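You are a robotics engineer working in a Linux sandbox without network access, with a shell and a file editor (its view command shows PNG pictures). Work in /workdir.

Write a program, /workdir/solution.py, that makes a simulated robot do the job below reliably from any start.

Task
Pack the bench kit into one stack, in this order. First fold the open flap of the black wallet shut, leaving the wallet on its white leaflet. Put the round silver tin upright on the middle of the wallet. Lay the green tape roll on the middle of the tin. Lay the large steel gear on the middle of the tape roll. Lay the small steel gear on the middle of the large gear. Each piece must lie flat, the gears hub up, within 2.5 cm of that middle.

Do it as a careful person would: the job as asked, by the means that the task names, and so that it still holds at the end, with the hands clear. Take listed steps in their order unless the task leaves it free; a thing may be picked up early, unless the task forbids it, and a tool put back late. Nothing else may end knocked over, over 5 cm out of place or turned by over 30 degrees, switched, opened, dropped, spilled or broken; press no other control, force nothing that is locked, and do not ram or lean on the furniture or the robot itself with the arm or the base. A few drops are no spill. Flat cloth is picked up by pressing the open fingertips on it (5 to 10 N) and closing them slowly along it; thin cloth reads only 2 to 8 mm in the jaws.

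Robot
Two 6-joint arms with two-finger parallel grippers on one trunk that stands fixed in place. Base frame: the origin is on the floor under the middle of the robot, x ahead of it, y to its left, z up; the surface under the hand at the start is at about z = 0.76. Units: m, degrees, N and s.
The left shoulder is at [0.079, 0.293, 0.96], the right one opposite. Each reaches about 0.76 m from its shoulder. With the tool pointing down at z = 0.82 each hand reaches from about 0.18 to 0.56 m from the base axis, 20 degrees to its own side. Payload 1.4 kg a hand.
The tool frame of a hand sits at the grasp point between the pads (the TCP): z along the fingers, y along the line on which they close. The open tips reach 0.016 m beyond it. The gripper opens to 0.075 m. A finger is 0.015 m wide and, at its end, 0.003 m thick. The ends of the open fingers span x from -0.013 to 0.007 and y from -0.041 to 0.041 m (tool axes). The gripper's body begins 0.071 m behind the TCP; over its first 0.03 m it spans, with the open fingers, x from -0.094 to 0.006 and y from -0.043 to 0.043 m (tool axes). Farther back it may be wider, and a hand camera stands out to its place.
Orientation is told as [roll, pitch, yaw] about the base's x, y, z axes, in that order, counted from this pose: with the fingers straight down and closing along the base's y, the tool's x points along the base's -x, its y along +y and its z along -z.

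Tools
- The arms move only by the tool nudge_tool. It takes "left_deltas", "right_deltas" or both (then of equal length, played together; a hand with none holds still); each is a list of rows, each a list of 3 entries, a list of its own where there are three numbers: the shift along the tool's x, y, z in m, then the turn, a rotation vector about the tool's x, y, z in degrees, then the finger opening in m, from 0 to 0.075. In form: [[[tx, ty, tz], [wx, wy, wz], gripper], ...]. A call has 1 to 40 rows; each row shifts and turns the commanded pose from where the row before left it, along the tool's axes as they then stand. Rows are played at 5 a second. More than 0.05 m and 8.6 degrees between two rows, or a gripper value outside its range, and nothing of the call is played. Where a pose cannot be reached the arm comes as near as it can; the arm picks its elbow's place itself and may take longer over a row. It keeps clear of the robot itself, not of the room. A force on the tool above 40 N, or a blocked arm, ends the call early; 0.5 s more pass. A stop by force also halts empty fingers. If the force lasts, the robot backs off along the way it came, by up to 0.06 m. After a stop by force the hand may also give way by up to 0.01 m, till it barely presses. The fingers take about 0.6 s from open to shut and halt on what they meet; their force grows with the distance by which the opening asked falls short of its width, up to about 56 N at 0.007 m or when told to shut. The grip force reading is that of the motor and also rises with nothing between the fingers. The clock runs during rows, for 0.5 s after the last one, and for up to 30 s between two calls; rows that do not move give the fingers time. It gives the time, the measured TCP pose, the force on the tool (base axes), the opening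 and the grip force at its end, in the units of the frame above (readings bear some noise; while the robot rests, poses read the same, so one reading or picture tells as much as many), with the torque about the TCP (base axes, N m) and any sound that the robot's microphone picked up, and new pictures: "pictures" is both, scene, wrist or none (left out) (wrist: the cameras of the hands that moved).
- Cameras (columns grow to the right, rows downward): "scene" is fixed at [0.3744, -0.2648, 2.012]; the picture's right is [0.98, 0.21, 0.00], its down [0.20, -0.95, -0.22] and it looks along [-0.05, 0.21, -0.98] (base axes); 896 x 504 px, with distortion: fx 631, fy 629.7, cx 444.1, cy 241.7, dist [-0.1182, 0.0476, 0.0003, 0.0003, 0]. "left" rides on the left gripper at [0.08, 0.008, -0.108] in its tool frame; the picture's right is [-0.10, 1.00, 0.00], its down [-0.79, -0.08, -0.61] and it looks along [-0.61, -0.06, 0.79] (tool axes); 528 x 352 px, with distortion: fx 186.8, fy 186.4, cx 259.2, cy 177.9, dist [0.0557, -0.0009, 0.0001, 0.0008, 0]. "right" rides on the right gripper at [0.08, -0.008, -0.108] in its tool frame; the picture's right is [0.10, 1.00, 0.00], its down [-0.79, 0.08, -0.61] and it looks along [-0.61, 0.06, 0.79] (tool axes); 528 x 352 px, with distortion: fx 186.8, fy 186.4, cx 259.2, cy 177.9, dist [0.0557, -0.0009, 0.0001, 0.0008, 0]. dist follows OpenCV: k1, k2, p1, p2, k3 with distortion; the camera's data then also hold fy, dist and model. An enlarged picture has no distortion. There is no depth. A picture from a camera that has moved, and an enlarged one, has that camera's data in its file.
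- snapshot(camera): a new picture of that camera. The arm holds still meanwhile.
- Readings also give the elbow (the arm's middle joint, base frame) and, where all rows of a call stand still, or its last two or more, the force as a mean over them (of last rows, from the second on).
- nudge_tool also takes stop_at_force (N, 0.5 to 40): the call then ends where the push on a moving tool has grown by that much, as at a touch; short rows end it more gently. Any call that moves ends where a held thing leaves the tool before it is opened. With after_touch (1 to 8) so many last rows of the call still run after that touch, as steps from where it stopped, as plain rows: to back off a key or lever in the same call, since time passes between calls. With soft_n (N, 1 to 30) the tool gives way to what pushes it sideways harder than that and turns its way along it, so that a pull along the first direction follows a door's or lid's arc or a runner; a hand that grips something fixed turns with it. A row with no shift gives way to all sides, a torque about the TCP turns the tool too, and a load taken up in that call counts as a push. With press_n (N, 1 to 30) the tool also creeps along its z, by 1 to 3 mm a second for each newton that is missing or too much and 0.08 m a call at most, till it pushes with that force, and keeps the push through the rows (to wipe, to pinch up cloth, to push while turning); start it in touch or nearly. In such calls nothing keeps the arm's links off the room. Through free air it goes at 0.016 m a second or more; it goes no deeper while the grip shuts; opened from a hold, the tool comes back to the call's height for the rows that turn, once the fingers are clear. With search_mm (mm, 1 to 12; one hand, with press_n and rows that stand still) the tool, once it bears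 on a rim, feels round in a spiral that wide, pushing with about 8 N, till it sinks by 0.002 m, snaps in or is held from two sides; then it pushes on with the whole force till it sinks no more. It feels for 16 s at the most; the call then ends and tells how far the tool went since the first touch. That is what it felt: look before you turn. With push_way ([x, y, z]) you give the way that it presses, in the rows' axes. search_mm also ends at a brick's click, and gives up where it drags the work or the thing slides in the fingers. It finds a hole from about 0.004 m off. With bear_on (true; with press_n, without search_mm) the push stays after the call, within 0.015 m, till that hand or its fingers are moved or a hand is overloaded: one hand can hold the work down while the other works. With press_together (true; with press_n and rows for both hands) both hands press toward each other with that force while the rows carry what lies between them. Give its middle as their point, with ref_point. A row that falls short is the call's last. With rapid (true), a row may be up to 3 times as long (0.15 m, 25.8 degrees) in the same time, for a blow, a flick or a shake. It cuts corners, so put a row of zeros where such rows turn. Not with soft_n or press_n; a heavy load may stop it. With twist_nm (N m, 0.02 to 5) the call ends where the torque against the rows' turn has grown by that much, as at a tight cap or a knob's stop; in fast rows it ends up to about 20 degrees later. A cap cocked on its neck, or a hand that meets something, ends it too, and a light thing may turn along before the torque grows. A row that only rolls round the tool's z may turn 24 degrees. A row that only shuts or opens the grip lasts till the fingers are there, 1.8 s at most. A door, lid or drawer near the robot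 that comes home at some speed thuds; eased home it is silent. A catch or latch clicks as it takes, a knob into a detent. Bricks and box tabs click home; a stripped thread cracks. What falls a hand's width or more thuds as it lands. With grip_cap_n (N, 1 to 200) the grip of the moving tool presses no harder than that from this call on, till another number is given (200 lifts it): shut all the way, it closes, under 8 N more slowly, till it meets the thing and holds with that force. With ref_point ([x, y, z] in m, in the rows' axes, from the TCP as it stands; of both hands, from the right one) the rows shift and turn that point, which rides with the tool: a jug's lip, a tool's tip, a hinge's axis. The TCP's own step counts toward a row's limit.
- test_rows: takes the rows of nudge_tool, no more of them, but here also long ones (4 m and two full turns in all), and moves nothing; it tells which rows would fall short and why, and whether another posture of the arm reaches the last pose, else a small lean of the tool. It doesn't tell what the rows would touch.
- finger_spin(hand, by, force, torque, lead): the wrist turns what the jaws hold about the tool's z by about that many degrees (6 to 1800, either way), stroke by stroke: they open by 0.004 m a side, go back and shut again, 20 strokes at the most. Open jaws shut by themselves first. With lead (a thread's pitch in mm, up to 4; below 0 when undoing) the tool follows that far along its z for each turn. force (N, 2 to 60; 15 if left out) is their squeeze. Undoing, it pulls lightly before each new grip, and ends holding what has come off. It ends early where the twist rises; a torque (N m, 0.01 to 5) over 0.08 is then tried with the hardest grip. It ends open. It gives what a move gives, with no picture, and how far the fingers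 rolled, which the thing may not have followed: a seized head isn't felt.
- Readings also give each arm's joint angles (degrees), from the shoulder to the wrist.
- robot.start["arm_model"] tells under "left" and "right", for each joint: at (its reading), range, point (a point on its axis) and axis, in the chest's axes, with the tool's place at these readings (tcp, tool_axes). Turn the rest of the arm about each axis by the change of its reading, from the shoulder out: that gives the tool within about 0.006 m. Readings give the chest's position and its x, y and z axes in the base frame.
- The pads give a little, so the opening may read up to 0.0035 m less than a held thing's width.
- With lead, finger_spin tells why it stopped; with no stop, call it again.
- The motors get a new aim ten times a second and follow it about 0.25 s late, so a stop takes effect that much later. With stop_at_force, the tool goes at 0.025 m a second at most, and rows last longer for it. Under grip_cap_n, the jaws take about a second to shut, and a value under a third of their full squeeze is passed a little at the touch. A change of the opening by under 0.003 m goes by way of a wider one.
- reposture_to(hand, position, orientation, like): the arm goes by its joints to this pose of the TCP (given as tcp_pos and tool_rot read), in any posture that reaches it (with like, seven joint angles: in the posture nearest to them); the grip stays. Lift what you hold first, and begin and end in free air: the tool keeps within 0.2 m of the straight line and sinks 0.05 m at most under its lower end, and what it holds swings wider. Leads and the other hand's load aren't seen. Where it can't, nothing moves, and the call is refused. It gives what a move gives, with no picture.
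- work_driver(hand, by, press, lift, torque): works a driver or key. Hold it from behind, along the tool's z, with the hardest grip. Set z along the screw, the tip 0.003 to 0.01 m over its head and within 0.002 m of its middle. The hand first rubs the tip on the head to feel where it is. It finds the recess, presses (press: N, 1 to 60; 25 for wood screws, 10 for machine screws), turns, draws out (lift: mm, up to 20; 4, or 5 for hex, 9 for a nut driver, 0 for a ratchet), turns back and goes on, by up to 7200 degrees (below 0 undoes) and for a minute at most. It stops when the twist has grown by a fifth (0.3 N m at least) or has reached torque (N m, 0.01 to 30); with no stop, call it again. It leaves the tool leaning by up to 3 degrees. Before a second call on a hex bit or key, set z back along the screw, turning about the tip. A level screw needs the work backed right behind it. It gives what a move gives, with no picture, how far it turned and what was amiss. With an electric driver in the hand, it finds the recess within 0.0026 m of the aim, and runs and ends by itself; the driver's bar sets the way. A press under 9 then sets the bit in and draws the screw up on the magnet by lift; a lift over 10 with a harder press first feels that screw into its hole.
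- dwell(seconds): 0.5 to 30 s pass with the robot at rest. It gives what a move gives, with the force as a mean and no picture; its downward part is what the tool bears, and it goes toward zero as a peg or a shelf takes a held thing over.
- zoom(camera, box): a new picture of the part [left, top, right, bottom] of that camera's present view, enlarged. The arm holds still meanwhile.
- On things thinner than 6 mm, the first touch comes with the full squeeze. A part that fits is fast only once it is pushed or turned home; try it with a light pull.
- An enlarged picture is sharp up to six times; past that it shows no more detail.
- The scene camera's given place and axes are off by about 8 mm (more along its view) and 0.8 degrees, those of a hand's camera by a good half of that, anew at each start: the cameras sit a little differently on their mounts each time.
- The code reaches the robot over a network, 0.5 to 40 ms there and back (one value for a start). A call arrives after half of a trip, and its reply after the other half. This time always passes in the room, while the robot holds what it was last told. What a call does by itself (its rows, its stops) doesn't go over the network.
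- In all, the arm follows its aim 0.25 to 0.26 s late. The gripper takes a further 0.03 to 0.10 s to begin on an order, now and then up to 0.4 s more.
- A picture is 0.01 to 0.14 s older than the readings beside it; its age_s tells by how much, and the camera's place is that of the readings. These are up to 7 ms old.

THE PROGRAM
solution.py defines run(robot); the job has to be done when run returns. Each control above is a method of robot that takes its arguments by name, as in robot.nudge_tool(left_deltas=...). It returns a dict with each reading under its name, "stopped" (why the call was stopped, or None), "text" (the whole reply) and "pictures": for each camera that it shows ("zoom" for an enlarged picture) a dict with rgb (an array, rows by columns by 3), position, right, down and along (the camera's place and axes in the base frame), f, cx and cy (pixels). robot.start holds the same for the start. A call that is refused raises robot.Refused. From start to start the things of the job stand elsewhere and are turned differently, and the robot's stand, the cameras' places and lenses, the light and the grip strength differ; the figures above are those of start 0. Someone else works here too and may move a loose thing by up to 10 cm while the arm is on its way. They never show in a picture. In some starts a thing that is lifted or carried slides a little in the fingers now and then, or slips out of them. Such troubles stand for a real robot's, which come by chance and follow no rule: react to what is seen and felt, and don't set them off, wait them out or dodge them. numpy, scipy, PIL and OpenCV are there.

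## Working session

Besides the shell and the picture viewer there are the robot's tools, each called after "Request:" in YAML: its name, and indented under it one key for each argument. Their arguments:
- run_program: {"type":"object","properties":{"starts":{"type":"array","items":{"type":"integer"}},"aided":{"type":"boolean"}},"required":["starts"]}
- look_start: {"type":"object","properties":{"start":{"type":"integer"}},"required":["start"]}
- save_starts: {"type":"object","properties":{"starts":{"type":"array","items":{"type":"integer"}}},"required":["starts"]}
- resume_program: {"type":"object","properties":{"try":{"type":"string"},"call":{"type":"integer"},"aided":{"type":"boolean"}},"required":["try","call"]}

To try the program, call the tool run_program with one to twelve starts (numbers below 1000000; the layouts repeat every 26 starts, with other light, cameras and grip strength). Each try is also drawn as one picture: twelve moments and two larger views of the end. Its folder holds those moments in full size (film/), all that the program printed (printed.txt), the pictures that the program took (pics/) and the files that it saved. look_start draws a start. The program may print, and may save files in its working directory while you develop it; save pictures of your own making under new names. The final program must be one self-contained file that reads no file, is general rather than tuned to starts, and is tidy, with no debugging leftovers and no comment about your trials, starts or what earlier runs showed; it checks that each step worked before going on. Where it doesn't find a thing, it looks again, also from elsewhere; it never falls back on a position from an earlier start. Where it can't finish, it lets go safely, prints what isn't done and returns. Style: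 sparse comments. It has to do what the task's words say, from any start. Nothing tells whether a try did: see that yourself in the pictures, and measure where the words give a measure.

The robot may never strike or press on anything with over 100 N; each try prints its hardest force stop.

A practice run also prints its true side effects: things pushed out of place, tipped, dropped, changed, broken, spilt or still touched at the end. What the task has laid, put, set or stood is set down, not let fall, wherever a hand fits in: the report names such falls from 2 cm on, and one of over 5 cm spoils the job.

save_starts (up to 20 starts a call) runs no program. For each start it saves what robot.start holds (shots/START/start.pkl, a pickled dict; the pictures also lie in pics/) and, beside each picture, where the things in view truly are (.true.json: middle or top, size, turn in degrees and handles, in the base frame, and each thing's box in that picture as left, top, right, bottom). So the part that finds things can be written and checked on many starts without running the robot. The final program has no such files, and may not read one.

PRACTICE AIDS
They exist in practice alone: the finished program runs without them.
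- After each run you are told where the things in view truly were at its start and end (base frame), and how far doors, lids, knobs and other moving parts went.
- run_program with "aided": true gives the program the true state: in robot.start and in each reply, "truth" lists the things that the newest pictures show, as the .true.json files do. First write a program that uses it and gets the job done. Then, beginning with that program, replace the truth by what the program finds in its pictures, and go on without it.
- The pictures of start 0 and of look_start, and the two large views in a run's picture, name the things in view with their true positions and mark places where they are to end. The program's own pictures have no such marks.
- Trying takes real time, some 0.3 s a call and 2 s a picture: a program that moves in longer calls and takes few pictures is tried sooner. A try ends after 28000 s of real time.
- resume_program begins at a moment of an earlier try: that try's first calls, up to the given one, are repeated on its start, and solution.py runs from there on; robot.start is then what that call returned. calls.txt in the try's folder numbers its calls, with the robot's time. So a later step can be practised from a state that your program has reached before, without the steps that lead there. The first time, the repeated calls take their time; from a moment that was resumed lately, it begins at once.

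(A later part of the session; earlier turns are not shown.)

```bash
cd /workdir && cat eyes.py fold.py dbg.py
```

```text
from fold import *
from srch import *
from dbg import *  #D

ANY_ANGLE, WIDE_OPEN = range(0, 176, 8), range(96, 176, 8)
SCENE_SPREAD = [0.02, 0.02, 0.001, 0.001, 0.001, 0.2, 0.2]
HAND_SPREAD = [0.04, 0.04, 0.03, 0.08, 0.08, 0.1, 0.2]
SURE = {TIN: 0.76, TAPE: 0.7, LARGE: 0.36, SMALL: 0.36}
GOOD = {TIN: 0.74, TAPE: 0.78, LARGE: 0.58, SMALL: 0.6}
SEAT = MIDDLE - [0.004, 0, 0]
OFF_CENTRE = {TIN: 0.02, TAPE: 0.018, LARGE: 0.015, SMALL: 0.0075}


class Sight:
    """A thing as one hand saw it, and the turn that corrects that hand's reading of its own attitude."""

    def __init__(self, arm, seen, axes):
        self.skew, self.score = axes @ seen.axes.T, seen.score
        self.pose = Pose(arm.pose.pos + self.skew @ (seen.pos - arm.pose.pos), axes)

    def expected(self, arm):
        """How the thing should look from where the hand is now."""
        return Pose(arm.pose.pos + self.skew.T @ (self.pose.pos - arm.pose.pos), self.skew.T @ self.pose.axes)

    def command(self, pose):
        return Pose(pose.pos, self.skew.T @ pose.axes)

    def at(self, local):
        return self.command(self.pose @ local)


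def level_sight(arm, seen):
    """A sight of something that lies level, unless it leans by more than the hand can be wrong."""
    lean = righting(seen.axes[:, 2], UP)
    return Sight(arm, seen, turn(lean * (np.linalg.norm(lean) < 0.15)) @ seen.axes)


def grounded(point, view):
    """The point slid along the line of sight onto the bench, unless it clearly lies higher."""
    if point[2] > TABLE + 0.013:
        return point
    return view.pos + (point - view.pos) * (TABLE - view.pos[2]) / (point[2] - view.pos[2])


class Eyes:
    """Finds the things of the job with the scene camera and the hands' cameras."""

    def __init__(self, robot, arms):
        self.robot, self.arms = robot, arms
        self.scene = self.close_up = self.wallet = None
        self.places = {}

    def picture(self, camera):
        return View(self.robot.snapshot(camera=camera)["pictures"][camera])

    def zoom(self, camera, view, points, margin):
        """An enlarged picture of the points, with a margin (m) around them."""
        points = np.atleast_2d(points)
        uv, pad = view.project(points), margin / np.maximum(view.pixel(points), 1e-5)[:, None]
        low, high = np.maximum((uv - pad).min(0), 0), np.minimum((uv + pad).max(0), view.size)
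        reach = np.clip(((high - low) / view.size).max(), 0.15, 0.99) * view.size / 2
        centre = np.clip((low + high) / 2, reach, view.size - reach - 1)
        box = [int(v) for v in (*(centre - reach), *(centre + reach))]
        near = View(self.robot.zoom(camera=camera, box=box)["pictures"]["zoom"])
        near.tint = view.tint if camera == "scene" else near.tint
        return near

    def hand_view(self, arm, points, margin):
        """An enlarged picture from a hand, with its camera's true place and with the fingers masked."""
        lens = arm.pose @ arm.camera
        arm.lens.pos, arm.lens.axes = lens.pos, lens.axes
        view = self.zoom(arm.side, arm.lens, points, margin)
        camera = arm.pose @ arm.mount @ arm.pose.inverse() @ Pose(view.pos, view.axes)
        view.pos, view.axes = camera.pos, camera.axes
        view.mask = np.zeros(view.size[::-1], np.uint8)
        for side in (-1, 1):
            uv = view.project(arm.pose.apply(finger_points(side, arm.width, 0.008)))
            cv2.fillConvexPoly(view.mask, cv2.convexHull(uv.astype(np.int32)), 1)
        return view

    def calibrate(self, arm):
        """Find where the fingers truly are in the hand's camera."""
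        arm.lens = self.picture(arm.side)
        arm.camera = arm.pose.inverse() @ Pose(arm.lens.pos, arm.lens.axes)
        fingers = locate_fingers(self.hand_view_plain(arm), arm.pose, arm.width)
        log("fingers", arm.side, fingers.score, arm.pose.local(fingers.pos) * 1e3)  #D
        if fingers.score > 0.6:
            arm.mount = fingers.inverse() @ arm.pose

    def hand_view_plain(self, arm):
        return self.zoom(arm.side, arm.lens, arm.pose.pos, 0.056)

    def park(self):
        for arm in sorted(self.arms, key=lambda arm: -arm.pose.pos[2]):
            arm.park()

    def survey(self):
        self.park()
        self.scene = self.picture("scene")
        return self.scene

    def lookouts(self):
        """Views of the bench from the hands, for what the scene camera does not show."""
        for arm, heading in product(self.arms, (-40, -5, 30)):
            heading *= 1 if arm.side == "left" else -1
            way = np.array([np.cos(np.radians(heading)), np.sin(np.radians(heading)), 0])
            spot = np.r_[arm.chain.points[0][:2], TABLE] + 0.44 * way
            axes = tool_axes(heading, 12)
            arm.travel(Pose(spot - 0.255 * axes[:, 2], axes))
            yield spot, self.hand_view(arm, spot, 0.13)
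            if heading in (30, -30):
                arm.park()

    def best_wallet(self, view, guesses, angles):
        last = self.wallet
        if last:
            guesses = [guess for guess in guesses
                       if guess.axes[:, 0] @ last.axes[:, 0] > 0.6 and np.linalg.norm(guess.pos - last.pos) < 0.18]
        fits = [fit_wallet(view, guess, angles, 0.016, SCENE_SPREAD, 3) for guess in guesses]
        fits = [pose for pose in fits if pose.score > 0.55 and on_paper(pose, view) > 0.45]
        return max(fits, key=lambda pose: pose.merit + 2 * on_paper(pose, view), default=None)

    def find_wallet(self, angles):
        """The pose of the wallet's hinge on the bench, with the flap's angle."""
        scene = self.survey()
        best = self.wallet and self.best_wallet(scene, [self.wallet], angles)
        if best is None:
            best = (self.best_wallet(scene, wallet_guesses(scene, 3), angles)
                    or self.best_wallet(scene, wallet_guesses(scene, 8), angles))
        elif best.score < 0.85:
            best = self.best_wallet(scene, [best] + wallet_guesses(scene, 8), angles) or best
        if best is None:
            found = (self.best_wallet(view, wallet_guesses(view, 3), angles) for _, view in self.lookouts())
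            best = next(filter(None, found), None)
            scene = self.survey()
        if best is None:
            raise Failed("the wallet was not found")
        ends = best.apply(np.array([[-0.06, 0, 0], [0.06 if max(angles) > 90 else -0.05, 0, 0.03]]))
        self.close_up = self.zoom("scene", scene, ends, 0.085)
        closer = fit_wallet(self.close_up, Pose([*best.pos[:2], TABLE + PIVOT], best.axes), angles, 0.01, SCENE_SPREAD)
        record("scene", self.robot, self.close_up, best, Wallet(closer.angle), closer)  #D
        best = closer if closer.score > 0.6 else best
        level = turn(righting(best.axes[:, 2], UP)) @ best.axes
        self.wallet = Pose([*best.pos[:2], TABLE + PIVOT], level, best.score)
        self.wallet.angle = best.angle
        log("scene wallet", best.score, best.pos, "yaw", np.degrees(np.arctan2(level[1, 0], level[0, 0])), "angle", best.angle)  #D
        return self.wallet

    def see_wallet(self, arm, guess, angles, within, view=None):
        if view is None:
            slabs = [slab for angle in (angles[0], angles[-1], np.mean(angles)) for slab in Wallet(angle).slabs]
            view = self.hand_view(arm, guess.apply(np.vstack([slab.apply(Wallet.rim[::9, :3]) for slab in slabs])), 0.035)
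        seen = fit_wallet(view, guess, angles, within, HAND_SPREAD, 40)
        record("hand", self.robot, view, guess, Wallet(seen.angle), seen, angles, within)  #D
        sight = Sight(arm, seen, self.wallet.axes)
        sight.angle = seen.angle
        log("wallet", arm.side, seen.score, "off", (seen.pos - guess.pos) * 1e3, "angle", seen.angle, "skew", np.degrees(turn_of(sight.skew)))  #D
        return sight

    def inspect_wallet(self, arm, angles):
        """Take a hand's camera to the wallet and look at all of it."""
        middle = self.wallet.apply(MIDDLE * (self.wallet.angle < 100))
        choices = [tool_axes(arm.heading(middle), tilt) for tilt in range(15, 60, 5)]
        poses = [Pose(middle - 0.17 * axes[:, 2] + 0.01 * UP, axes) for axes in choices]
        arm.travel(max(poses, key=lambda pose: min(arm.chain.margin(pose), 6)))
        sight = self.see_wallet(arm, self.wallet, angles, 0.05)
        if sight.score < 0.6:
            raise Failed("the wallet is not where it was seen")
        return sight

    def find(self, piece):
        """Where a piece stands; the hands have to be out of the way."""
        centres = [np.array([x, y, TABLE]) for x in (0.36, 0.57) for y in np.arange(-0.42, 0.64, 0.21)]
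        centres.sort(key=lambda centre: np.linalg.norm(centre - self.wallet.pos * [0.7, 1, 1]))
        doubtful = []
        for centre in [self.places[piece]] + centres if piece in self.places else centres:
            tile = self.zoom("scene", self.scene, centre, 0.185)
            for other in PIECES:
                if other is piece or other not in self.places:
                    for pose in sightings(other, tile, tile.middle(), 0.36):
                        if pose.score > SURE[other]:
                            self.places[other] = grounded(pose.pos, tile)
                            log("found", other.name, pose.pos, pose.score)  #D
                            if other is piece:
                                return self.places[piece]
                            break
                        doubtful += [pose] * (other is piece)
        doubtful.sort(key=lambda pose: -pose.score)
        closer = ((pose.pos, self.zoom("scene", self.scene, pose.pos, 0.07), 0.04) for pose in doubtful[:4])
        for centre, view, half in chain(closer, ((spot, view, 0.2) for spot, view in self.lookouts())):
            poses = [pose for rise in (0, 0.02) for pose in sightings(piece, view, centre + rise * UP, half + piece.radius)]
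            best = max(poses, key=lambda pose: pose.score, default=Pose(centre))
            log("closer", piece.name, best.pos, best.score)  #D
            if best.score > SURE[piece]:
                self.places[piece] = grounded(best.pos, view)
                return self.places[piece]
        raise Failed(f"the {piece.name} was not found")

    def see(self, arm, piece, guess, within, view=None):
        """A piece's pose as the hand's camera shows it, or None; it looks harder if the first fit is poor."""
        if view is None:
            view = self.hand_view(arm, guess.pos + piece.face / 2 * UP, piece.radius + within + 0.004)
        rough = within > 0.01
        seen = locate(piece, view, guess, within, *((0.08, 0.014, 12) if rough else (0.024, 0.008, 5)))
        if seen.score < GOOD[piece]:
            log("   poor", seen.score)  #D
            wider = locate(piece, view, guess, max(within, 0.016), 0.3, 0.024 if rough else 0.012, 12)
            seen = wider if wider.score > seen.score + 0.04 else seen
        record("piece", self.robot, view, guess, piece, seen, within)  #D
        log("see", piece.name, seen.score, "off", (seen.pos - guess.pos) * 1e3, "lean", np.degrees(righting(UP, seen.axes[:, 2]))[:2])  #D
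        return seen if seen.score > GOOD[piece] - (0.03 if rough else 0.1) else None

    def count_stacked(self, laid):
        """How many pieces lie properly on the wallet, the seat for the next, and that one's place if it is near."""
        middle = self.find_wallet([0]).apply(MIDDLE)
        view, stray = self.close_up, None
        for count in range(min(laid + 1, len(PIECES)), 0, -1):
            piece = PIECES[count - 1]
            floor = middle + sum(lower.height for lower in PIECES[:count - 1]) * UP
            top = locate(piece, view, Pose(floor), 0.035, 0.02, 0.002)
            record("stack", self.robot, view, Pose(floor), piece, top)  #D
            log("stacked?", piece.name, top.score, (top.pos - middle) * 1e3)  #D
            if top.score < GOOD[piece] + (0.06 if count > laid else -0.04):
                stray = view.blocker = None
                continue
            view.blocker = piece, top
            under = middle
            if count > 1:
                below = PIECES[count - 2]
                under = locate(below, view, Pose(floor - below.height * UP), 0.03, 0.02, 0.002)
                log("      on", below.name, under.score, (top.pos - under.pos) * 1e3)  #D
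                under = under.pos
            if np.hypot(*(top.pos - under)[:2]) < OFF_CENTRE[piece]:
                return count, top.pos + piece.height * UP, stray
            stray = top.pos
        return 0, self.wallet.apply(SEAT), stray
from arm import *
from wal import *
from scipy.spatial import cKDTree


class Ground:
    """Where the scene picture shows anything but bare bench; what stands well off the work may be tall."""

    def __init__(self, view, spot):
        self.plan = Plan(view, np.array([0.45, 0.0, TABLE + 0.015]), 0.75, 0.003)
        colour = np.log(self.plan.rgb.astype(np.float32) + 8)
        slope = np.hypot(*(cv2.Sobel(colour.mean(2), -1, a, 1 - a, scale=0.125) for a in (0, 1)))
        colour = blur(colour, 1.0)
        near = cv2.circle(np.zeros(slope.shape, np.uint8), (250, 250), 80, 1, -1) & (slope < 0.02) & self.plan.valid
        colour -= np.median(colour[near > 0], 0)
        light = colour.mean(2)
        self.busy = ((slope > 0.07) | (light < -0.7) | (np.ptp(colour, axis=2) > 0.25)).astype(np.uint8)
        self.tall = self.without(self.busy.copy(), spot, 0.21, 0.035)

    def without(self, cells, centre, radius, fade):
        """Wipe a disc from the cells and give the nearness to those that are left."""
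        cell = (centre[:2] - self.plan.origin) / self.plan.step
        cv2.circle(cells, (int(cell[0]), int(cell[1])), int(radius / self.plan.step), 0, -1)
        return np.exp(-(cv2.distanceTransform(1 - cells, cv2.DIST_L2, 3) * self.plan.step / fade) ** 2)

    def clear(self, centre, radius):
        self.near = self.without(self.busy, centre, radius, 0.015)

    def risk(self, points):
        """Grows with the cluttered area that the points are over, the more the lower they are."""
        points = points[np.argsort(points[:, 2])]
        points = points[np.unique(np.floor(points[:, :2] / 0.015) @ [1, 1000], return_index=True)[1]]
        cells, height = (points[:, :2] - self.plan.origin) / self.plan.step, points[:, 2] - TABLE
        low = np.interp(height, [0.01, 0.025, 0.04, 0.06, 0.075, 0.2], [4, 1.5, 0.6, 0.45, 0.05, 0])
        high = np.interp(height, [0.2, 0.24], [0.5, 0])
        return float(sample(self.near, cells) @ low + sample(self.tall, cells) @ high)


def flap_gap(points):
    """Distance of points, given in the flap's frame, from the flap."""
    half = np.array([LENGTH / 2, HALF_WIDTH, THICK / 2])
    return np.linalg.norm(np.maximum(np.abs(points - half * [1, 0, 1]) - half, 0), axis=-1).min()


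class Stroke:
    """One way to bring the lower of two open fingers behind the flap; poses are in the hinge's frame."""
    fingers = {side: finger_points(side, OPEN) for side in (-1, 1)}

    def __init__(self, arm, axes, across, radius):
        self.arm, self.axes, self.across, self.radius = arm, axes, across, radius
        lower = -1 if axes[2, 1] > 0 else 1
        self.tip = np.array([0.001, lower * OPEN / 2, 0.016])
        self.finger = self.fingers[lower]
        self.rest = np.vstack([self.fingers[-lower][::5], BODY])

    def at(self, angle, inward=0.0):
        """The hand's pose when the finger just touches the flap at that angle; its score is the tip's gap."""
        flap, spot = flap_frame(angle), np.array([self.radius - inward, self.across, 0])
        local = (self.finger - self.tip) @ self.axes.T @ flap.axes + spot
        gap = -local[(local[:, 0] < LENGTH) & (np.abs(local[:, 1]) < HALF_WIDTH), 2].min()
        return Pose(flap.apply(spot + (THICK + gap) * UP) - self.axes @ self.tip, self.axes, gap)

    def entry(self, angle):
        """The poses just outside the flap's outline and under the flap."""
        flap, under = flap_frame(angle), self.at(angle + 4)
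        way = flap.axes @ unit(self.axes[:, 2] @ flap.axes * [1, 1, 0])
        for back in np.arange(0.02, 0.12, 0.005):
            outside = Pose(under.pos - back * way, self.axes)
            finger = outside.apply(self.finger)
            if min(flap_gap(flap.local(finger + rise * UP)) for rise in np.arange(0, 0.05, 0.01)) > 0.008:
                break
        return outside, under


def strokes(arms, hinge, angle, ground):
    """Ways to fold the flap, the safest first."""
    found = []
    angles = np.linspace(angle, 10, 6)
    spins = (-112, -90, -70, -57, -45, 45, 57, 70, 90, 112)
    spots = ((-0.031, 0.092), (-0.031, 0.075), (-0.022, 0.086), (0, 0.086), (0.022, 0.086), (0.031, 0.075), (0.031, 0.092))
    for arm, turned, tilt, spin in product(arms, range(-80, 81, 10), (46, 54, 62, 69, 75), spins):
        axes = hinge.axes.T @ tool_axes(arm.heading(hinge.pos) + turned, tilt, spin)
        for across, radius in spots:
            stroke = Stroke(arm, axes, across, radius)
            first = stroke.at(angle)
            if first.score > 0.022 or arm.chain.margin(hinge @ first) < 2:
                continue
            poses = [stroke.at(a) for a in angles]
            hold = min(HALF_WIDTH - abs(across), LENGTH - radius)
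            slant = max(pose.score for pose in poses[:4]) / hold
            gap = min(flap_gap(flap_frame(a).local(pose.apply(stroke.rest))) for a, pose in zip(angles, poses))
            if slant > 2.2 or gap < 0.008:
                continue
            entry = [hinge @ pose for pose in stroke.entry(angle)]
            room = arm.chain.margin(*entry, *(hinge @ pose for pose in poses))
            cloud = np.vstack([pose.apply(HULL) for pose in entry] + [arm.chain.forearm(pose) for pose in entry])
            low = min(cloud[:, 2].min(), (hinge @ poses[-1]).apply(HULL)[:, 2].min()) - TABLE
            if room > 2 and low > 0.007:
                stroke.info = dict(side=arm.side, turned=turned, tilt=tilt, spin=spin, across=across, slant=round(slant, 2), gap=round(gap * 1e3), room=round(room), low=round(low * 1e3), risk=round(ground.risk(cloud), 1))  #D
                stroke.cost = (20 * slant ** 2 + ground.risk(cloud) + max(0, 12 - room) + 500 * max(0, 0.02 - gap)
                               + 700 * max(0, 0.03 - low) + 1000 * (0.022 - hold))
                found.append(stroke)
    return sorted(found, key=lambda stroke: stroke.cost)


def holds(arm, hinge, ground):
    """Poses, in the hinge's frame, in which shut fingers press the wallet's base down."""
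    found, points = [], hand_points(0)
    for turned, tilt, spin in product(range(-75, 76, 15), (15, 28, 40, 52), (-90, -45, 0, 45, 90)):
        axes = hinge.axes.T @ tool_axes(arm.heading(hinge.pos) + turned, tilt, spin)
        for across in (-0.018, 0, 0.018):
            pose = Pose([-0.084, across, 0] - 0.016 * axes[:, 2], axes)
            placed = hinge @ pose
            room = arm.chain.margin(placed, Pose(placed.pos + 0.04 * UP, placed.axes))
            if room > 4 and (placed.apply(BODY)[:, 2] > TABLE + 0.03).all():
                pose.cloud = pose.apply(points)
                pose.score = ground.risk(hinge.apply(pose.cloud)) + max(0, 12 - room) + 0.05 * tilt + 100 * abs(across)
                pose.info = (turned, tilt, spin, across, round(room))  #D
                found.append(pose)
    return sorted(found, key=lambda pose: pose.score)


def plan_fold(arms, hinge, angle, ground):
    """A stroke, a hold for the other hand (or None) and the angle down to which that can stay."""
    plans = []
    angles = np.r_[angle, np.arange(120, 59, -15)]
    options = strokes(arms, hinge, angle, ground)
    for arm, other in (arms, arms[::-1]):
        mine = [stroke for stroke in options if stroke.arm is arm][:25]
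        plans += [(stroke.cost + 60, stroke, None, angle) for stroke in mine[:1]]
        presses = holds(other, hinge, ground) if mine else []
        for hold in presses:
            hold.free = np.array([flap_gap(flap_frame(a).local(hold.cloud)) for a in angles]) > 0.015
        for stroke in mine:
            trees = [cKDTree(stroke.at(a).apply(HULL)) for a in angles]
            for hold in presses:
                least = stroke.cost + hold.score
                if least >= min(plan[0] for plan in plans):
                    break
                until = None
                for a, tree, free in zip(angles, trees, hold.free):
                    if not free or tree.query(hold.cloud, distance_upper_bound=0.03)[0].min() < 0.03:
                        break
                    until = a
                if until is not None and until <= 105:
                    plans.append((least + 0.4 * (until - 60), stroke, hold, until))
    if not plans:
        raise Failed("no hand can get behind the wallet's flap")
    return min(plans, key=lambda plan: plan[0])[1:]


def viewpoint(arm, pose, hinge, angle, hold, ground):
    """A pose near the given one, in much the same posture, from which the hand's camera sees the wallet well."""
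    shape, points = Wallet(angle), HULL[::3]
    rims = [hinge.apply(slab.apply(shape.rim[::6, :3])) for slab in shape.slabs]
    holder = hold and cKDTree(hinge.apply(hold.cloud))
    sideways, pitch = unit(pose.axes[:, 0] * [1, 1, 0]), unit(np.cross(UP, pose.axes[:, 2]))
    spin = np.sign(arm.chain.solve(pose)[0][5]) * pose.axes[:, 2]
    choices = []
    for dip, roll in product((0, 0.2, 0.4), (0, 0.35, 0.7)):
        axes = turn(dip * pitch) @ turn(roll * spin) @ pose.axes
        lowest = (points @ axes[2]).min() + pose.pos[2]
        for up, back, aside in product((0, 0.03, 0.06), (0.02, 0.06, 0.1, 0.14), (-0.04, 0, 0.04, 0.08)):
            pos = pose.pos + max(TABLE + 0.095 + up - lowest, 0.03) * UP + aside * sideways + back * np.cross(UP, pitch)
            place, shown = Pose(pos, axes), []
            camera = place @ arm.camera
            for rim in rims:
                x, y, z = camera.local(rim).T
                shown.append(((np.abs(x) < 1.1 * z) & (y > -0.74 * z) & (y < 0)).mean())
            sight = unit(rims[1].mean(0) - camera.pos)
            facing = abs(sight @ hinge.axes @ shape.slabs[1].axes[:, 2])
            worth = (2 * sum(shown) + min(facing, 0.4) + min(-sight[2], 0.4) - 2.5 * np.linalg.norm(pos - pose.pos)
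                     - 0.8 * dip - 0.3 * roll - 0.02 * ground.risk(place.apply(BODY)))
            choices.append((worth, place))
    for _, place in sorted(choices, key=lambda choice: -choice[0]):
        if arm.chain.margin(place) > 3 and not (hold and holder.query(place.apply(points))[0].min() < 0.04):
            print("viewpoint", round(_, 2), np.round((place.pos - pose.pos) * 1e3), np.round(np.degrees(turn_of(pose.axes.T @ place.axes))))  #D
            return place
    raise Failed("there is no place from which to look at the flap")
import pickle, numpy as np, os
from PIL import Image
np.set_printoptions(suppress=True, linewidth=200)
COUNT=[0]; LAST={}
def log(*a):
    print(*[np.round(x, 3 if np.abs(x).max() < 1 else 1) if isinstance(x, (np.ndarray, float)) else x for x in a], flush=True)
def record(kind, robot, view, guess, shape, seen, *more):
    from t_fit import draw
    from vis import Pose
    COUNT[0]+=1
    Image.fromarray(draw(view, shape, seen)).save(f"d{COUNT[0]:02d}_{kind}.jpg", quality=88)
    view.__dict__.pop('edges',None)
    b=view.blocker; view.blocker=b and (b[0].name,b[1])
    pickle.dump((kind,view,guess,getattr(shape,'name',None),seen,more), open(f"r{COUNT[0]:02d}_{kind}.pkl","wb"))
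    view.blocker=b
def peek(eyes, spot, tag=''):
    COUNT[0]+=1
    Image.fromarray(eyes.zoom("scene", eyes.scene, spot, 0.15).rgb).save(f"d{COUNT[0]:02d}_peek{tag}.jpg", quality=88)
FAILS=[0]
def fail(error):
    log("FAILED",error); FAILS[0]+=1
    if FAILS[0]>=LIMIT[0]: raise KeyError('too many failures')
LIMIT=[3]
```

```bash
cd /workdir && cat vis.py srch.py
```

```text
from contextlib import suppress
from copy import copy
from functools import cached_property
from itertools import chain, product

import cv2
import numpy as np
from scipy.spatial.transform import Rotation

UP = np.array([0.0, 0.0, 1.0])
TABLE = 0.76


def turn(vector):
    return cv2.Rodrigues(np.asarray(vector, float))[0]


def turn_of(matrix):
    return Rotation.from_matrix(matrix).as_rotvec()


def unit(v):
    return v / np.linalg.norm(v, axis=-1, keepdims=True)


def righting(a, b):
    """The least turn that takes one direction to another."""
    axis = np.cross(a, b)
    return axis * np.arctan2(np.linalg.norm(axis), a @ b) / max(np.linalg.norm(axis), 1e-9)


def blur(image, sigma):
    return cv2.GaussianBlur(image, (0, 0), sigma)


def sample(image, uv):
    uv = np.asarray(uv, np.float32)
    if not uv.size:
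        return np.zeros(uv.shape[:-1] + image.shape[2:], image.dtype)
    flat = uv if uv.ndim == 3 else uv[None]
    values = cv2.remap(image, flat[..., 0], flat[..., 1], cv2.INTER_LINEAR)
    return values if uv.ndim == 3 else values[0]


def edge_field(rgb, sigma=0.9):
    """Edge direction at each pixel as a doubled-angle vector, weighted by local contrast."""
    image = blur(np.log(rgb.astype(np.float32) + 24), sigma)
    gx, gy = cv2.Sobel(image, -1, 1, 0, scale=0.125), cv2.Sobel(image, -1, 0, 1, scale=0.125)
    xx, yy, xy = (blur((a * b).sum(2), sigma) for a, b in ((gx, gx), (gy, gy), (gx, gy)))
    energy = xx + yy
    noise = np.percentile(energy[energy > 0][::7], 25) if energy.any() else 1.0
    level = blur(energy, 3 * sigma) + 0.5 * energy + 8 * noise
    return np.dstack([xx - yy, 2 * xy]) / level[..., None]


def doubled(normal):
    return np.stack([normal[..., 0] ** 2 - normal[..., 1] ** 2, 2 * normal[..., 0] * normal[..., 1]], -1)


class View:
    def __init__(self, picture):
        self.rgb = picture["rgb"]
        self.pos = np.array(picture["position"], float)
        axes = np.array([picture[k] for k in ("right", "down", "along")], float).T
        self.axes = Rotation.from_matrix(axes).as_matrix()
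        self.f = np.array([picture["f"], picture.get("fy", picture["f"])], float)
        self.centre = np.array([picture["cx"], picture["cy"]], float)
        self.dist = np.array(picture.get("dist", np.zeros(5)), float)
        self.size = np.array(self.rgb.shape[1::-1])
        self.tint = np.median(self.rgb[::8, ::8].reshape(-1, 3), 0) + 8.0
        self.mask = self.blocker = None

    @cached_property
    def edges(self):
        return edge_field(self.rgb)

    def depth(self, points):
        return (points - self.pos) @ self.axes[:, 2]

    def pixel(self, point):
        """Size of a pixel at that point, in metres."""
        return self.depth(point) / self.f[0]

    def project(self, points):
        local = (points - self.pos) @ self.axes
        z = np.maximum(local[..., 2], 1e-4)
        x, y = np.clip(local[..., 0] / z, -3, 3), np.clip(local[..., 1] / z, -3, 3)
        k1, k2, p1, p2, k3 = self.dist
        r = x * x + y * y
        gain = 1 + r * (k1 + r * (k2 + r * k3))
        u = x * gain + 2 * p1 * x * y + p2 * (r + 2 * x * x)
        v = y * gain + p1 * (r + 2 * y * y) + 2 * p2 * x * y
        return np.stack([u, v], -1) * self.f + self.centre

    def middle(self):
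        """The point of the bench in the middle of the picture."""
        ray = self.axes @ [*(self.size / 2 - self.centre) / self.f, 1]
        return self.pos + ray * (TABLE - self.pos[2]) / ray[2]

    def inside(self, uv, margin=2):
        return np.all((uv > margin) & (uv < self.size - 1 - margin), -1)


class Plan:
    """A picture redrawn on the plane through a centre that faces up, or some other way."""

    def __init__(self, view, centre, half, step, normal=UP):
        self.view, self.step, self.normal, self.level = view, step, normal, centre @ normal
        first = np.array([1.0, 0, 0]) if normal is UP else unit(np.cross(view.axes[:, 1], normal))
        self.basis = np.array([first, np.cross(normal, first)])
        self.origin = self.basis @ centre - half
        grid = np.dstack(np.meshgrid(*(self.origin[:, None] + step * np.arange(int(2 * half / step)))))
        uv = view.project(grid @ self.basis + self.level * normal)
        shrink = step / view.pixel(centre)
        source = blur(view.rgb, 0.4 * shrink) if shrink > 1.5 else view.rgb
        self.rgb, self.valid = sample(source, uv), view.inside(uv, 1)
        self.rgb[~self.valid] = 0

    def edges(self, sigma=0.8):
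        inner = cv2.erode(self.valid.astype(np.uint8), np.ones((7, 7), np.uint8))
        return edge_field(self.rgb, sigma) * inner[..., None]

    def scale(self, points):
        """How much larger things at those points are drawn than they are."""
        return (self.level - self.view.pos @ self.normal) / ((points - self.view.pos) @ self.normal)

    def project(self, points):
        met = self.view.pos + (points - self.view.pos) * self.scale(points)[..., None]
        return (met @ self.basis.T - self.origin) / self.step


def polyline(corners, spacing=0.001):
    """Points along the segments between the corners, with their directions."""
    points, ways = [], []
    for a, b in zip(corners[:-1], corners[1:]):
        a, b = np.array(a, float), np.array(b, float)
        count = max(1, round(np.linalg.norm(b - a) / spacing))
        points.append(a + (b - a) * ((np.arange(count) + 0.5) / count)[:, None])
        ways.append(np.tile(unit(b - a), (count, 1)))
    return np.hstack([np.vstack(points), np.vstack(ways)])


def circle(radius, z, spacing=0.001):
    a = np.linspace(0, 2 * np.pi, int(2 * np.pi * radius / spacing), endpoint=False)
    return np.c_[radius * np.cos(a), radius * np.sin(a), 0 * a + z, -np.sin(a), np.cos(a), 0 * a]


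def behind(points, eye, radius, low, high):
    """Which points an upright cylinder about the origin hides from the eye."""
    ray = eye - points
    a = (ray[:, :2] ** 2).sum(1) + 1e-12
    b = (ray[:, :2] * points[:, :2]).sum(1) / a
    square = b * b - ((points[:, :2] ** 2).sum(1) - radius ** 2) / a
    root = np.sqrt(np.maximum(square, 0))
    rise = np.where(np.abs(ray[:, 2]) < 1e-9, 1e-9, ray[:, 2])
    t0, t1 = (low - points[:, 2]) / rise, (high - points[:, 2]) / rise
    enter = np.maximum.reduce([-b - root, np.minimum(t0, t1), 0 * a])
    leave = np.minimum.reduce([-b + root, np.maximum(t0, t1), 0 * a + 1])
    return (square > 0) & (leave > enter)


class Piece:
    """A round thing: cylinders (radius, low, high), further circles (radius, z) and maybe teeth."""

    def __init__(self, name, solids, rings, teeth=0):
        self.name, self.solids, self.teeth = name, solids, teeth
        self.radius, self.height = max(s[0] for s in solids), solids[-1][2]
        self.face = max(s[2] for s in solids if s[0] == self.radius)
        lines = [circle(r, z) for r, z in rings]
        self.walls = solids
        if teeth:
            tip, root = self.radius, self.radius - 0.0027
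            self.solids, self.walls = [(root, 0, self.face)] + solids[1:], solids[1:]
            angle = 2 * np.pi / teeth * (np.arange(teeth)[:, None] + [-0.29, -0.13, 0.13, 0.29]).ravel()
            radius = np.tile([root, tip, tip, root], teeth)
            corners = np.c_[radius * np.cos(angle), radius * np.sin(angle), 0 * angle]
            ring = np.vstack([corners, corners[:1]])
            lines.append(polyline(ring + self.face * UP, 0.0014))
            self.skirt = np.vstack([polyline([c, c + self.face * UP], 0.003) for c in corners[radius == tip]]
                                   + [polyline(corners[i + 1:i + 3]) for i in range(0, len(corners), 4)])
        self.lines = np.vstack(lines)

    def hides(self, points, eye, slack=-0.0003):
        hidden = [behind(points, eye, r + slack, low - slack, high + slack) for r, low, high in self.solids]
        return np.any(hidden, 0)

    def outline(self, eye):
        """The edges that show from the eye, as rows of point and direction in the piece's frame."""
        lines = [self.lines]
        away, bearing = np.hypot(*eye[:2]), np.arctan2(eye[1], eye[0])
        for radius, low, high in self.walls:
            if away > max(1.5 * radius, 0.3 * abs(eye[2])):
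                for a in bearing + np.arccos(radius / away) * np.array([-1, 1]):
                    foot = radius * np.array([np.cos(a), np.sin(a), 0])
                    lines.append(polyline([foot + low * UP, foot + high * UP]))
        if self.teeth:
            facing = (unit(self.skirt[:, :2]) * unit(eye - self.skirt[:, :3])[:, :2]).sum(1)
            lines.append(self.skirt[facing > 0.25])
        lines = np.vstack(lines)
        return lines[~self.hides(lines[:, :3], eye)]


def gear(name, radius, teeth):
    return Piece(name, [(radius, 0, 0.008), (0.009, 0.008, 0.016)],
                 [(0.009, 0.016), (0.004, 0.016), (0.009, 0.008)], teeth)


TIN = Piece("silver tin", [(0.0345, 0, 0.02), (0.036, 0.02, 0.0277)],
            [(0.0343, 0), (0.0345, 0.0025), (0.036, 0.02), (0.0358, 0.0277)])
TAPE = Piece("green tape roll", [(0.031, 0, 0.019)],
             [(0.031, 0), (0.031, 0.019), (0.0203, 0.019), (0.0173, 0.019)])
LARGE = gear("large gear", 0.026, 32)
SMALL = gear("small gear", 0.02, 24)
PIECES = (TIN, TAPE, LARGE, SMALL)


class Pose:
    def __init__(self, pos, axes=np.eye(3), score=0.0):
        self.pos, self.axes, self.score = np.array(pos, float), np.array(axes, float), score

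    def apply(self, points):
        return points @ self.axes.T + self.pos

    def local(self, points):
        return (points - self.pos) @ self.axes

    def __matmul__(self, other):
        return Pose(self.apply(other.pos), self.axes @ other.axes, other.score)

    def inverse(self):
        return Pose(-self.pos @ self.axes, self.axes.T)


def drawn(shape, pose, view, canvas):
    """A shape's edges as points in space, places on the canvas and normals there."""
    lines = shape.outline(pose.local(view.pos))
    points = pose.apply(lines[:, :3])
    uv = canvas.project(points)
    along = canvas.project(points + 1e-4 * lines[:, 3:] @ pose.axes.T) - uv
    length = np.linalg.norm(along, axis=1)
    keep = length > 0.2 * length.sum() / max(len(length), 1)
    if view.mask is not None:
        keep &= sample(view.mask, view.project(points)) == 0
    if view.blocker is not None:
        piece, place = view.blocker
        keep &= ~piece.hides(place.local(points), place.local(view.pos), 0.001)
    normal = along[keep, ::-1] * [-1, 1] / length[keep, None]
    return points[keep], uv[keep], normal


def edge_score(shape, pose, view):
    _, uv, normal = drawn(shape, pose, view, view)
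    keep = view.inside(uv)
    if keep.sum() < 30:
        return 0.0
    steps = np.linspace(-1, 1, 3)[None, :, None] * max(0.7, 0.00025 / view.pixel(pose.pos))
    field = sample(view.edges, uv[keep, None] + steps * normal[keep, None])
    match = (field * doubled(normal[keep])[:, None]).sum(2).max(1)
    return float(np.clip(match, 0, 0.7).mean() / 0.7 * min(1, keep.mean() / 0.7))


def refine(shape, pose, view, prior, spread, reaches=(2.0, 1.5, 1.0, 0.7, 0.5, 0.4, 0.4)):
    """Pull a pose onto the picture's edges; prior and spread (m and rad) hold what they leave free.

    A seventh spread lets the shape's hinge bend as well.
    """
    pose, stiffness = Pose(pose.pos, pose.axes), np.diag(1 / np.square(spread))
    for reach in reaches:
        points, uv, normal = drawn(shape, pose, view, view)
        keep = view.inside(uv)
        if keep.sum() < 30:
            return Pose(pose.pos, pose.axes)
        points, uv, normal = points[keep], uv[keep], normal[keep]
        pixel = view.pixel(pose.pos)
        span = max(1.2, reach * 0.001 / pixel)
        steps = np.linspace(-2 * span, 2 * span, 25)
        field = sample(view.edges, uv[:, None] + steps[None, :, None] * normal[:, None])
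        match = np.maximum((field * doubled(normal)[:, None]).sum(2), 0)
        peak = (match[:, 1:-1] >= match[:, :-2]) & (match[:, 1:-1] > match[:, 2:])
        merit = peak * match[:, 1:-1] * np.exp(-0.5 * (steps[1:-1] / span) ** 2)
        index, rows = merit.argmax(1) + 1, np.arange(len(uv))
        a, b, c = (match[rows, index + k] for k in (-1, 0, 1))
        gap = steps[index] + (steps[1] - steps[0]) * np.clip((a - c) / (2 * (a - 2 * b + c) - 1e-9), -1, 1)
        weight = np.minimum(b, 0.7) ** 2 * (merit.max(1) > 0.05)
        pull = np.stack([((view.project(points + 1e-5 * e) - uv) * normal).sum(1) / 1e-5 for e in np.eye(3)], 1)
        slope = np.hstack([pull, np.cross(points - pose.pos, pull)])
        off = np.r_[pose.pos - prior.pos, turn_of(pose.axes @ prior.axes.T)]
        if len(spread) > 6:
            slope, off = np.c_[slope, slope[:, 3:] @ pose.axes[:, 1] * shape.swings(pose.local(points))], np.r_[off, 0]
        step = np.zeros(len(spread))
        for _ in range(3):
            w = weight / (1 + ((gap - slope @ step) / (0.5 * span)) ** 2) / (1.5 * span) ** 2
            step = np.linalg.solve(slope.T * w @ slope + stiffness, slope.T @ (w * gap) - stiffness @ off)
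        pose = Pose(pose.pos + step[:3], turn(step[3:6]) @ pose.axes)
        if len(spread) > 6:
            shape.bend(np.degrees(step[6]))
    pose.score = edge_score(shape, pose, view)
    return pose


def match_map(shape, pose, plan, field):
    """How well the shape's edges fit at every shift in a plan, and the shift of its first cell."""
    _, uv, normal = drawn(shape, pose, plan.view, plan)
    if len(uv) < 30 or np.ptp(uv, axis=0).max() > 2 * len(field):
        return np.zeros(field.shape[:2], np.float32), np.zeros(2)
    low = np.floor(uv.min(0))
    cell = np.round(uv - low).astype(int)
    stencil = np.zeros((*(cell.max(0)[::-1] + 1), 2), np.float32)
    np.add.at(stencil, (cell[:, 1], cell[:, 0]), doubled(normal) / len(uv))
    half = np.array(stencil.shape[1::-1]) // 2
    fit = sum(cv2.filter2D(field[..., k], -1, stencil[..., k], borderType=cv2.BORDER_CONSTANT) for k in (0, 1))
    return fit, -(low + half) * plan.step


def peaks(fit, count, gap):
    top = (fit == cv2.dilate(fit, np.ones((2 * gap + 1,) * 2, np.uint8))) & (fit > 0)
    rows, columns = np.nonzero(top)
    order = np.argsort(-fit[rows, columns])[:count]
    return [(fit[rows[i], columns[i]], np.array([columns[i], rows[i]])) for i in order]


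def locate(piece, view, guess, within, lean=0.0, rise=0.0, keep=6):
    """Best pose of a piece within some distance of a guess whose lean and height are that unsure."""
    centre = guess.apply(piece.face * UP)
    sight = unit(centre - view.pos)
    level = within > 1.5 * rise and sight[2] < -0.35
    plan = Plan(view, centre, within + piece.radius + 0.012, 0.0007, UP if level else -sight)
    field = blur(plan.edges(), 0.8)
    across = unit(np.cross(UP, sight))
    rings = 0 if lean < 0.025 else int(np.ceil(lean / 0.12))
    leans = [np.array([a, b]) * lean / (rings + 0.4) for a, b in product(range(-rings, rings + 1), repeat=2)
             if a * a + b * b <= rings * rings + 1 and (b == 0 or lean > 0.1)]
    span = rise if level else within
    found = []
    for depth in np.linspace(-span, span, 1 + 2 * round(span / 0.006)) if span > 0.003 else (0,):
        middle = centre + sight * depth / (sight @ plan.normal)
        for (a, b), phase in product(leans, np.arange(4) / 4 / piece.teeth if piece.teeth else (0,)):
            axes = turn(a * across + b * np.cross(across, UP)) @ guess.axes @ turn(2 * np.pi * phase * UP)
            pose = Pose(middle - axes[:, 2] * piece.face, axes)
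            fit, first = match_map(piece, pose, plan, field)
            for value, cell in peaks(fit, 2, 4):
                shift = (first + cell * plan.step) @ plan.basis / plan.scale(middle)
                if np.linalg.norm(shift) < within * 1.2:
                    found.append((value, Pose(pose.pos + shift, axes)))
    found.sort(key=lambda item: -item[0])
    spread = [0.05, 0.05, max(rise, 0.0003), max(lean, 0.002), max(lean, 0.002), 1.0]
    short, long = (1.0, 0.8, 0.7, 0.6, 0.5, 0.4, 0.4), (3.0, 2.0, 1.5, 1.2, 1.0, 0.7, 0.5, 0.4, 0.4)
    schedules = [short] if piece.teeth else [short, long]
    fits = [refine(piece, pose, view, guess, spread, reaches) for _, pose in found[:keep] for reaches in schedules]
    return max(fits, key=lambda pose: pose.score, default=Pose(guess.pos, guess.axes))


FINGER = np.array([[-28, 0, -16], [-4.2, 0, 16], [6.5, 0.3, 15.3], [7, 2.5, 15.3], [7, 6.4, -9], [7, 14.7, -30]]) / 1000


class Fingers:
    """Both fingers' outline as a hand camera sees it, in the tool frame."""

    def __init__(self, width):
        edge = FINGER + [0, width / 2, 0]
        self.lines = np.vstack([polyline(edge * [1, side, 1], 0.0007) for side in (-1, 1)])

    def outline(self, eye):
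        return self.lines


def locate_fingers(view, hand, width):
    shape = Fingers(width)
    field = blur(view.edges, max(1.0, 0.0006 / view.pixel(hand.pos)))
    grid = np.arange(-0.011, 0.0111, 0.001)
    shifts = np.array([[a, b, 0] for a in grid for b in grid]) @ view.axes.T
    found = []
    for depth in np.arange(-0.009, 0.0091, 0.003):
        pose = Pose(hand.pos + depth * view.axes[:, 2], hand.axes)
        points, _, normal = drawn(shape, pose, view, view)
        fit = (sample(field, view.project(points + shifts[:, None])) * doubled(normal)).sum(2).mean(1)
        found.append((fit.max(), Pose(pose.pos + shifts[fit.argmax()], pose.axes)))
    found.sort(key=lambda item: -item[0])
    spread = [0.004] * 3 + [0.005] * 3
    fits = [refine(shape, pose, view, hand, spread, (1.0, 0.7, 0.5, 0.4, 0.4)) for _, pose in found[:3]]
    return max(fits, key=lambda pose: pose.score)
from vis import *
from scipy.ndimage import gaussian_filter1d


class Rim:
    """The circles that a piece shows from straight above."""

    def __init__(self, piece):
        radii = [piece.radius - 0.002, 0.004] if piece.teeth else [piece.radius]
        self.lines = np.vstack([circle(radius, piece.face) for radius in radii])

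    def outline(self, eye):
        return self.lines


def toothiness(piece, pose, view):
    """How purely the brightness round the rim swings at the pitch of the gear's teeth, from 0 to 1."""
    a = np.linspace(0, 2 * np.pi, 8 * piece.teeth, endpoint=False)
    rim = np.c_[np.cos(a), np.sin(a), 0 * a] * (piece.radius - 0.0016) + piece.face * UP
    shifts = np.array([[x, y, 0] for x in range(-2, 3) for y in range(-2, 3)]) * 0.0007
    light = np.log(sample(view.rgb, view.project(pose.apply(rim + shifts[:, None]))).mean(2) + 16)
    light -= gaussian_filter1d(light, 8, mode="wrap")
    swing = np.abs(gaussian_filter1d(light * np.exp(1j * piece.teeth * a), 12, mode="wrap"))
    return float((swing ** 2 * 2 / (gaussian_filter1d(light ** 2, 12, mode="wrap") + 0.001)).mean(1).max())


def is_green(pose, view):
    uv = view.project(pose.apply(circle(0.026, TAPE.face)[:, :3]))
    red, green, blue = (np.median(sample(view.rgb, uv), 0) + 8.0) / view.tint
    return green > 1.15 * max(red, blue)


def sightings(piece, view, centre, half, count=3):
    """The likeliest poses of an upright piece in a square about the centre, the best first."""
    plan = Plan(view, centre + piece.face * UP, half, 0.0013 if piece.teeth else 0.001)
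    fit, first = match_map(Rim(piece), Pose(centre), plan, blur(plan.edges(1.2), 0.7))
    poses = [Pose(centre + [*(first + cell * plan.step), 0]) for _, cell in peaks(fit, 60, 4)]
    if piece.teeth:
        for pose in poses:
            pose.score = toothiness(piece, pose, view)
        for pose in sorted(poses, key=lambda pose: -pose.score)[:count + 1]:
            fitted = locate(piece, view, pose, 0.006, 0.01, 0.006, keep=3)
            teeth = toothiness(piece, fitted, view)
            if teeth > pose.score:
                pose.pos, pose.score = fitted.pos, teeth
    else:
        poses = [pose for pose in poses if is_green(pose, view) == (piece is TAPE)]
        poses = [locate(piece, view, pose, 0.005, 0.01, 0.006, keep=2) for pose in poses[:count]]
    return sorted(poses, key=lambda pose: -pose.score)[:count]
```

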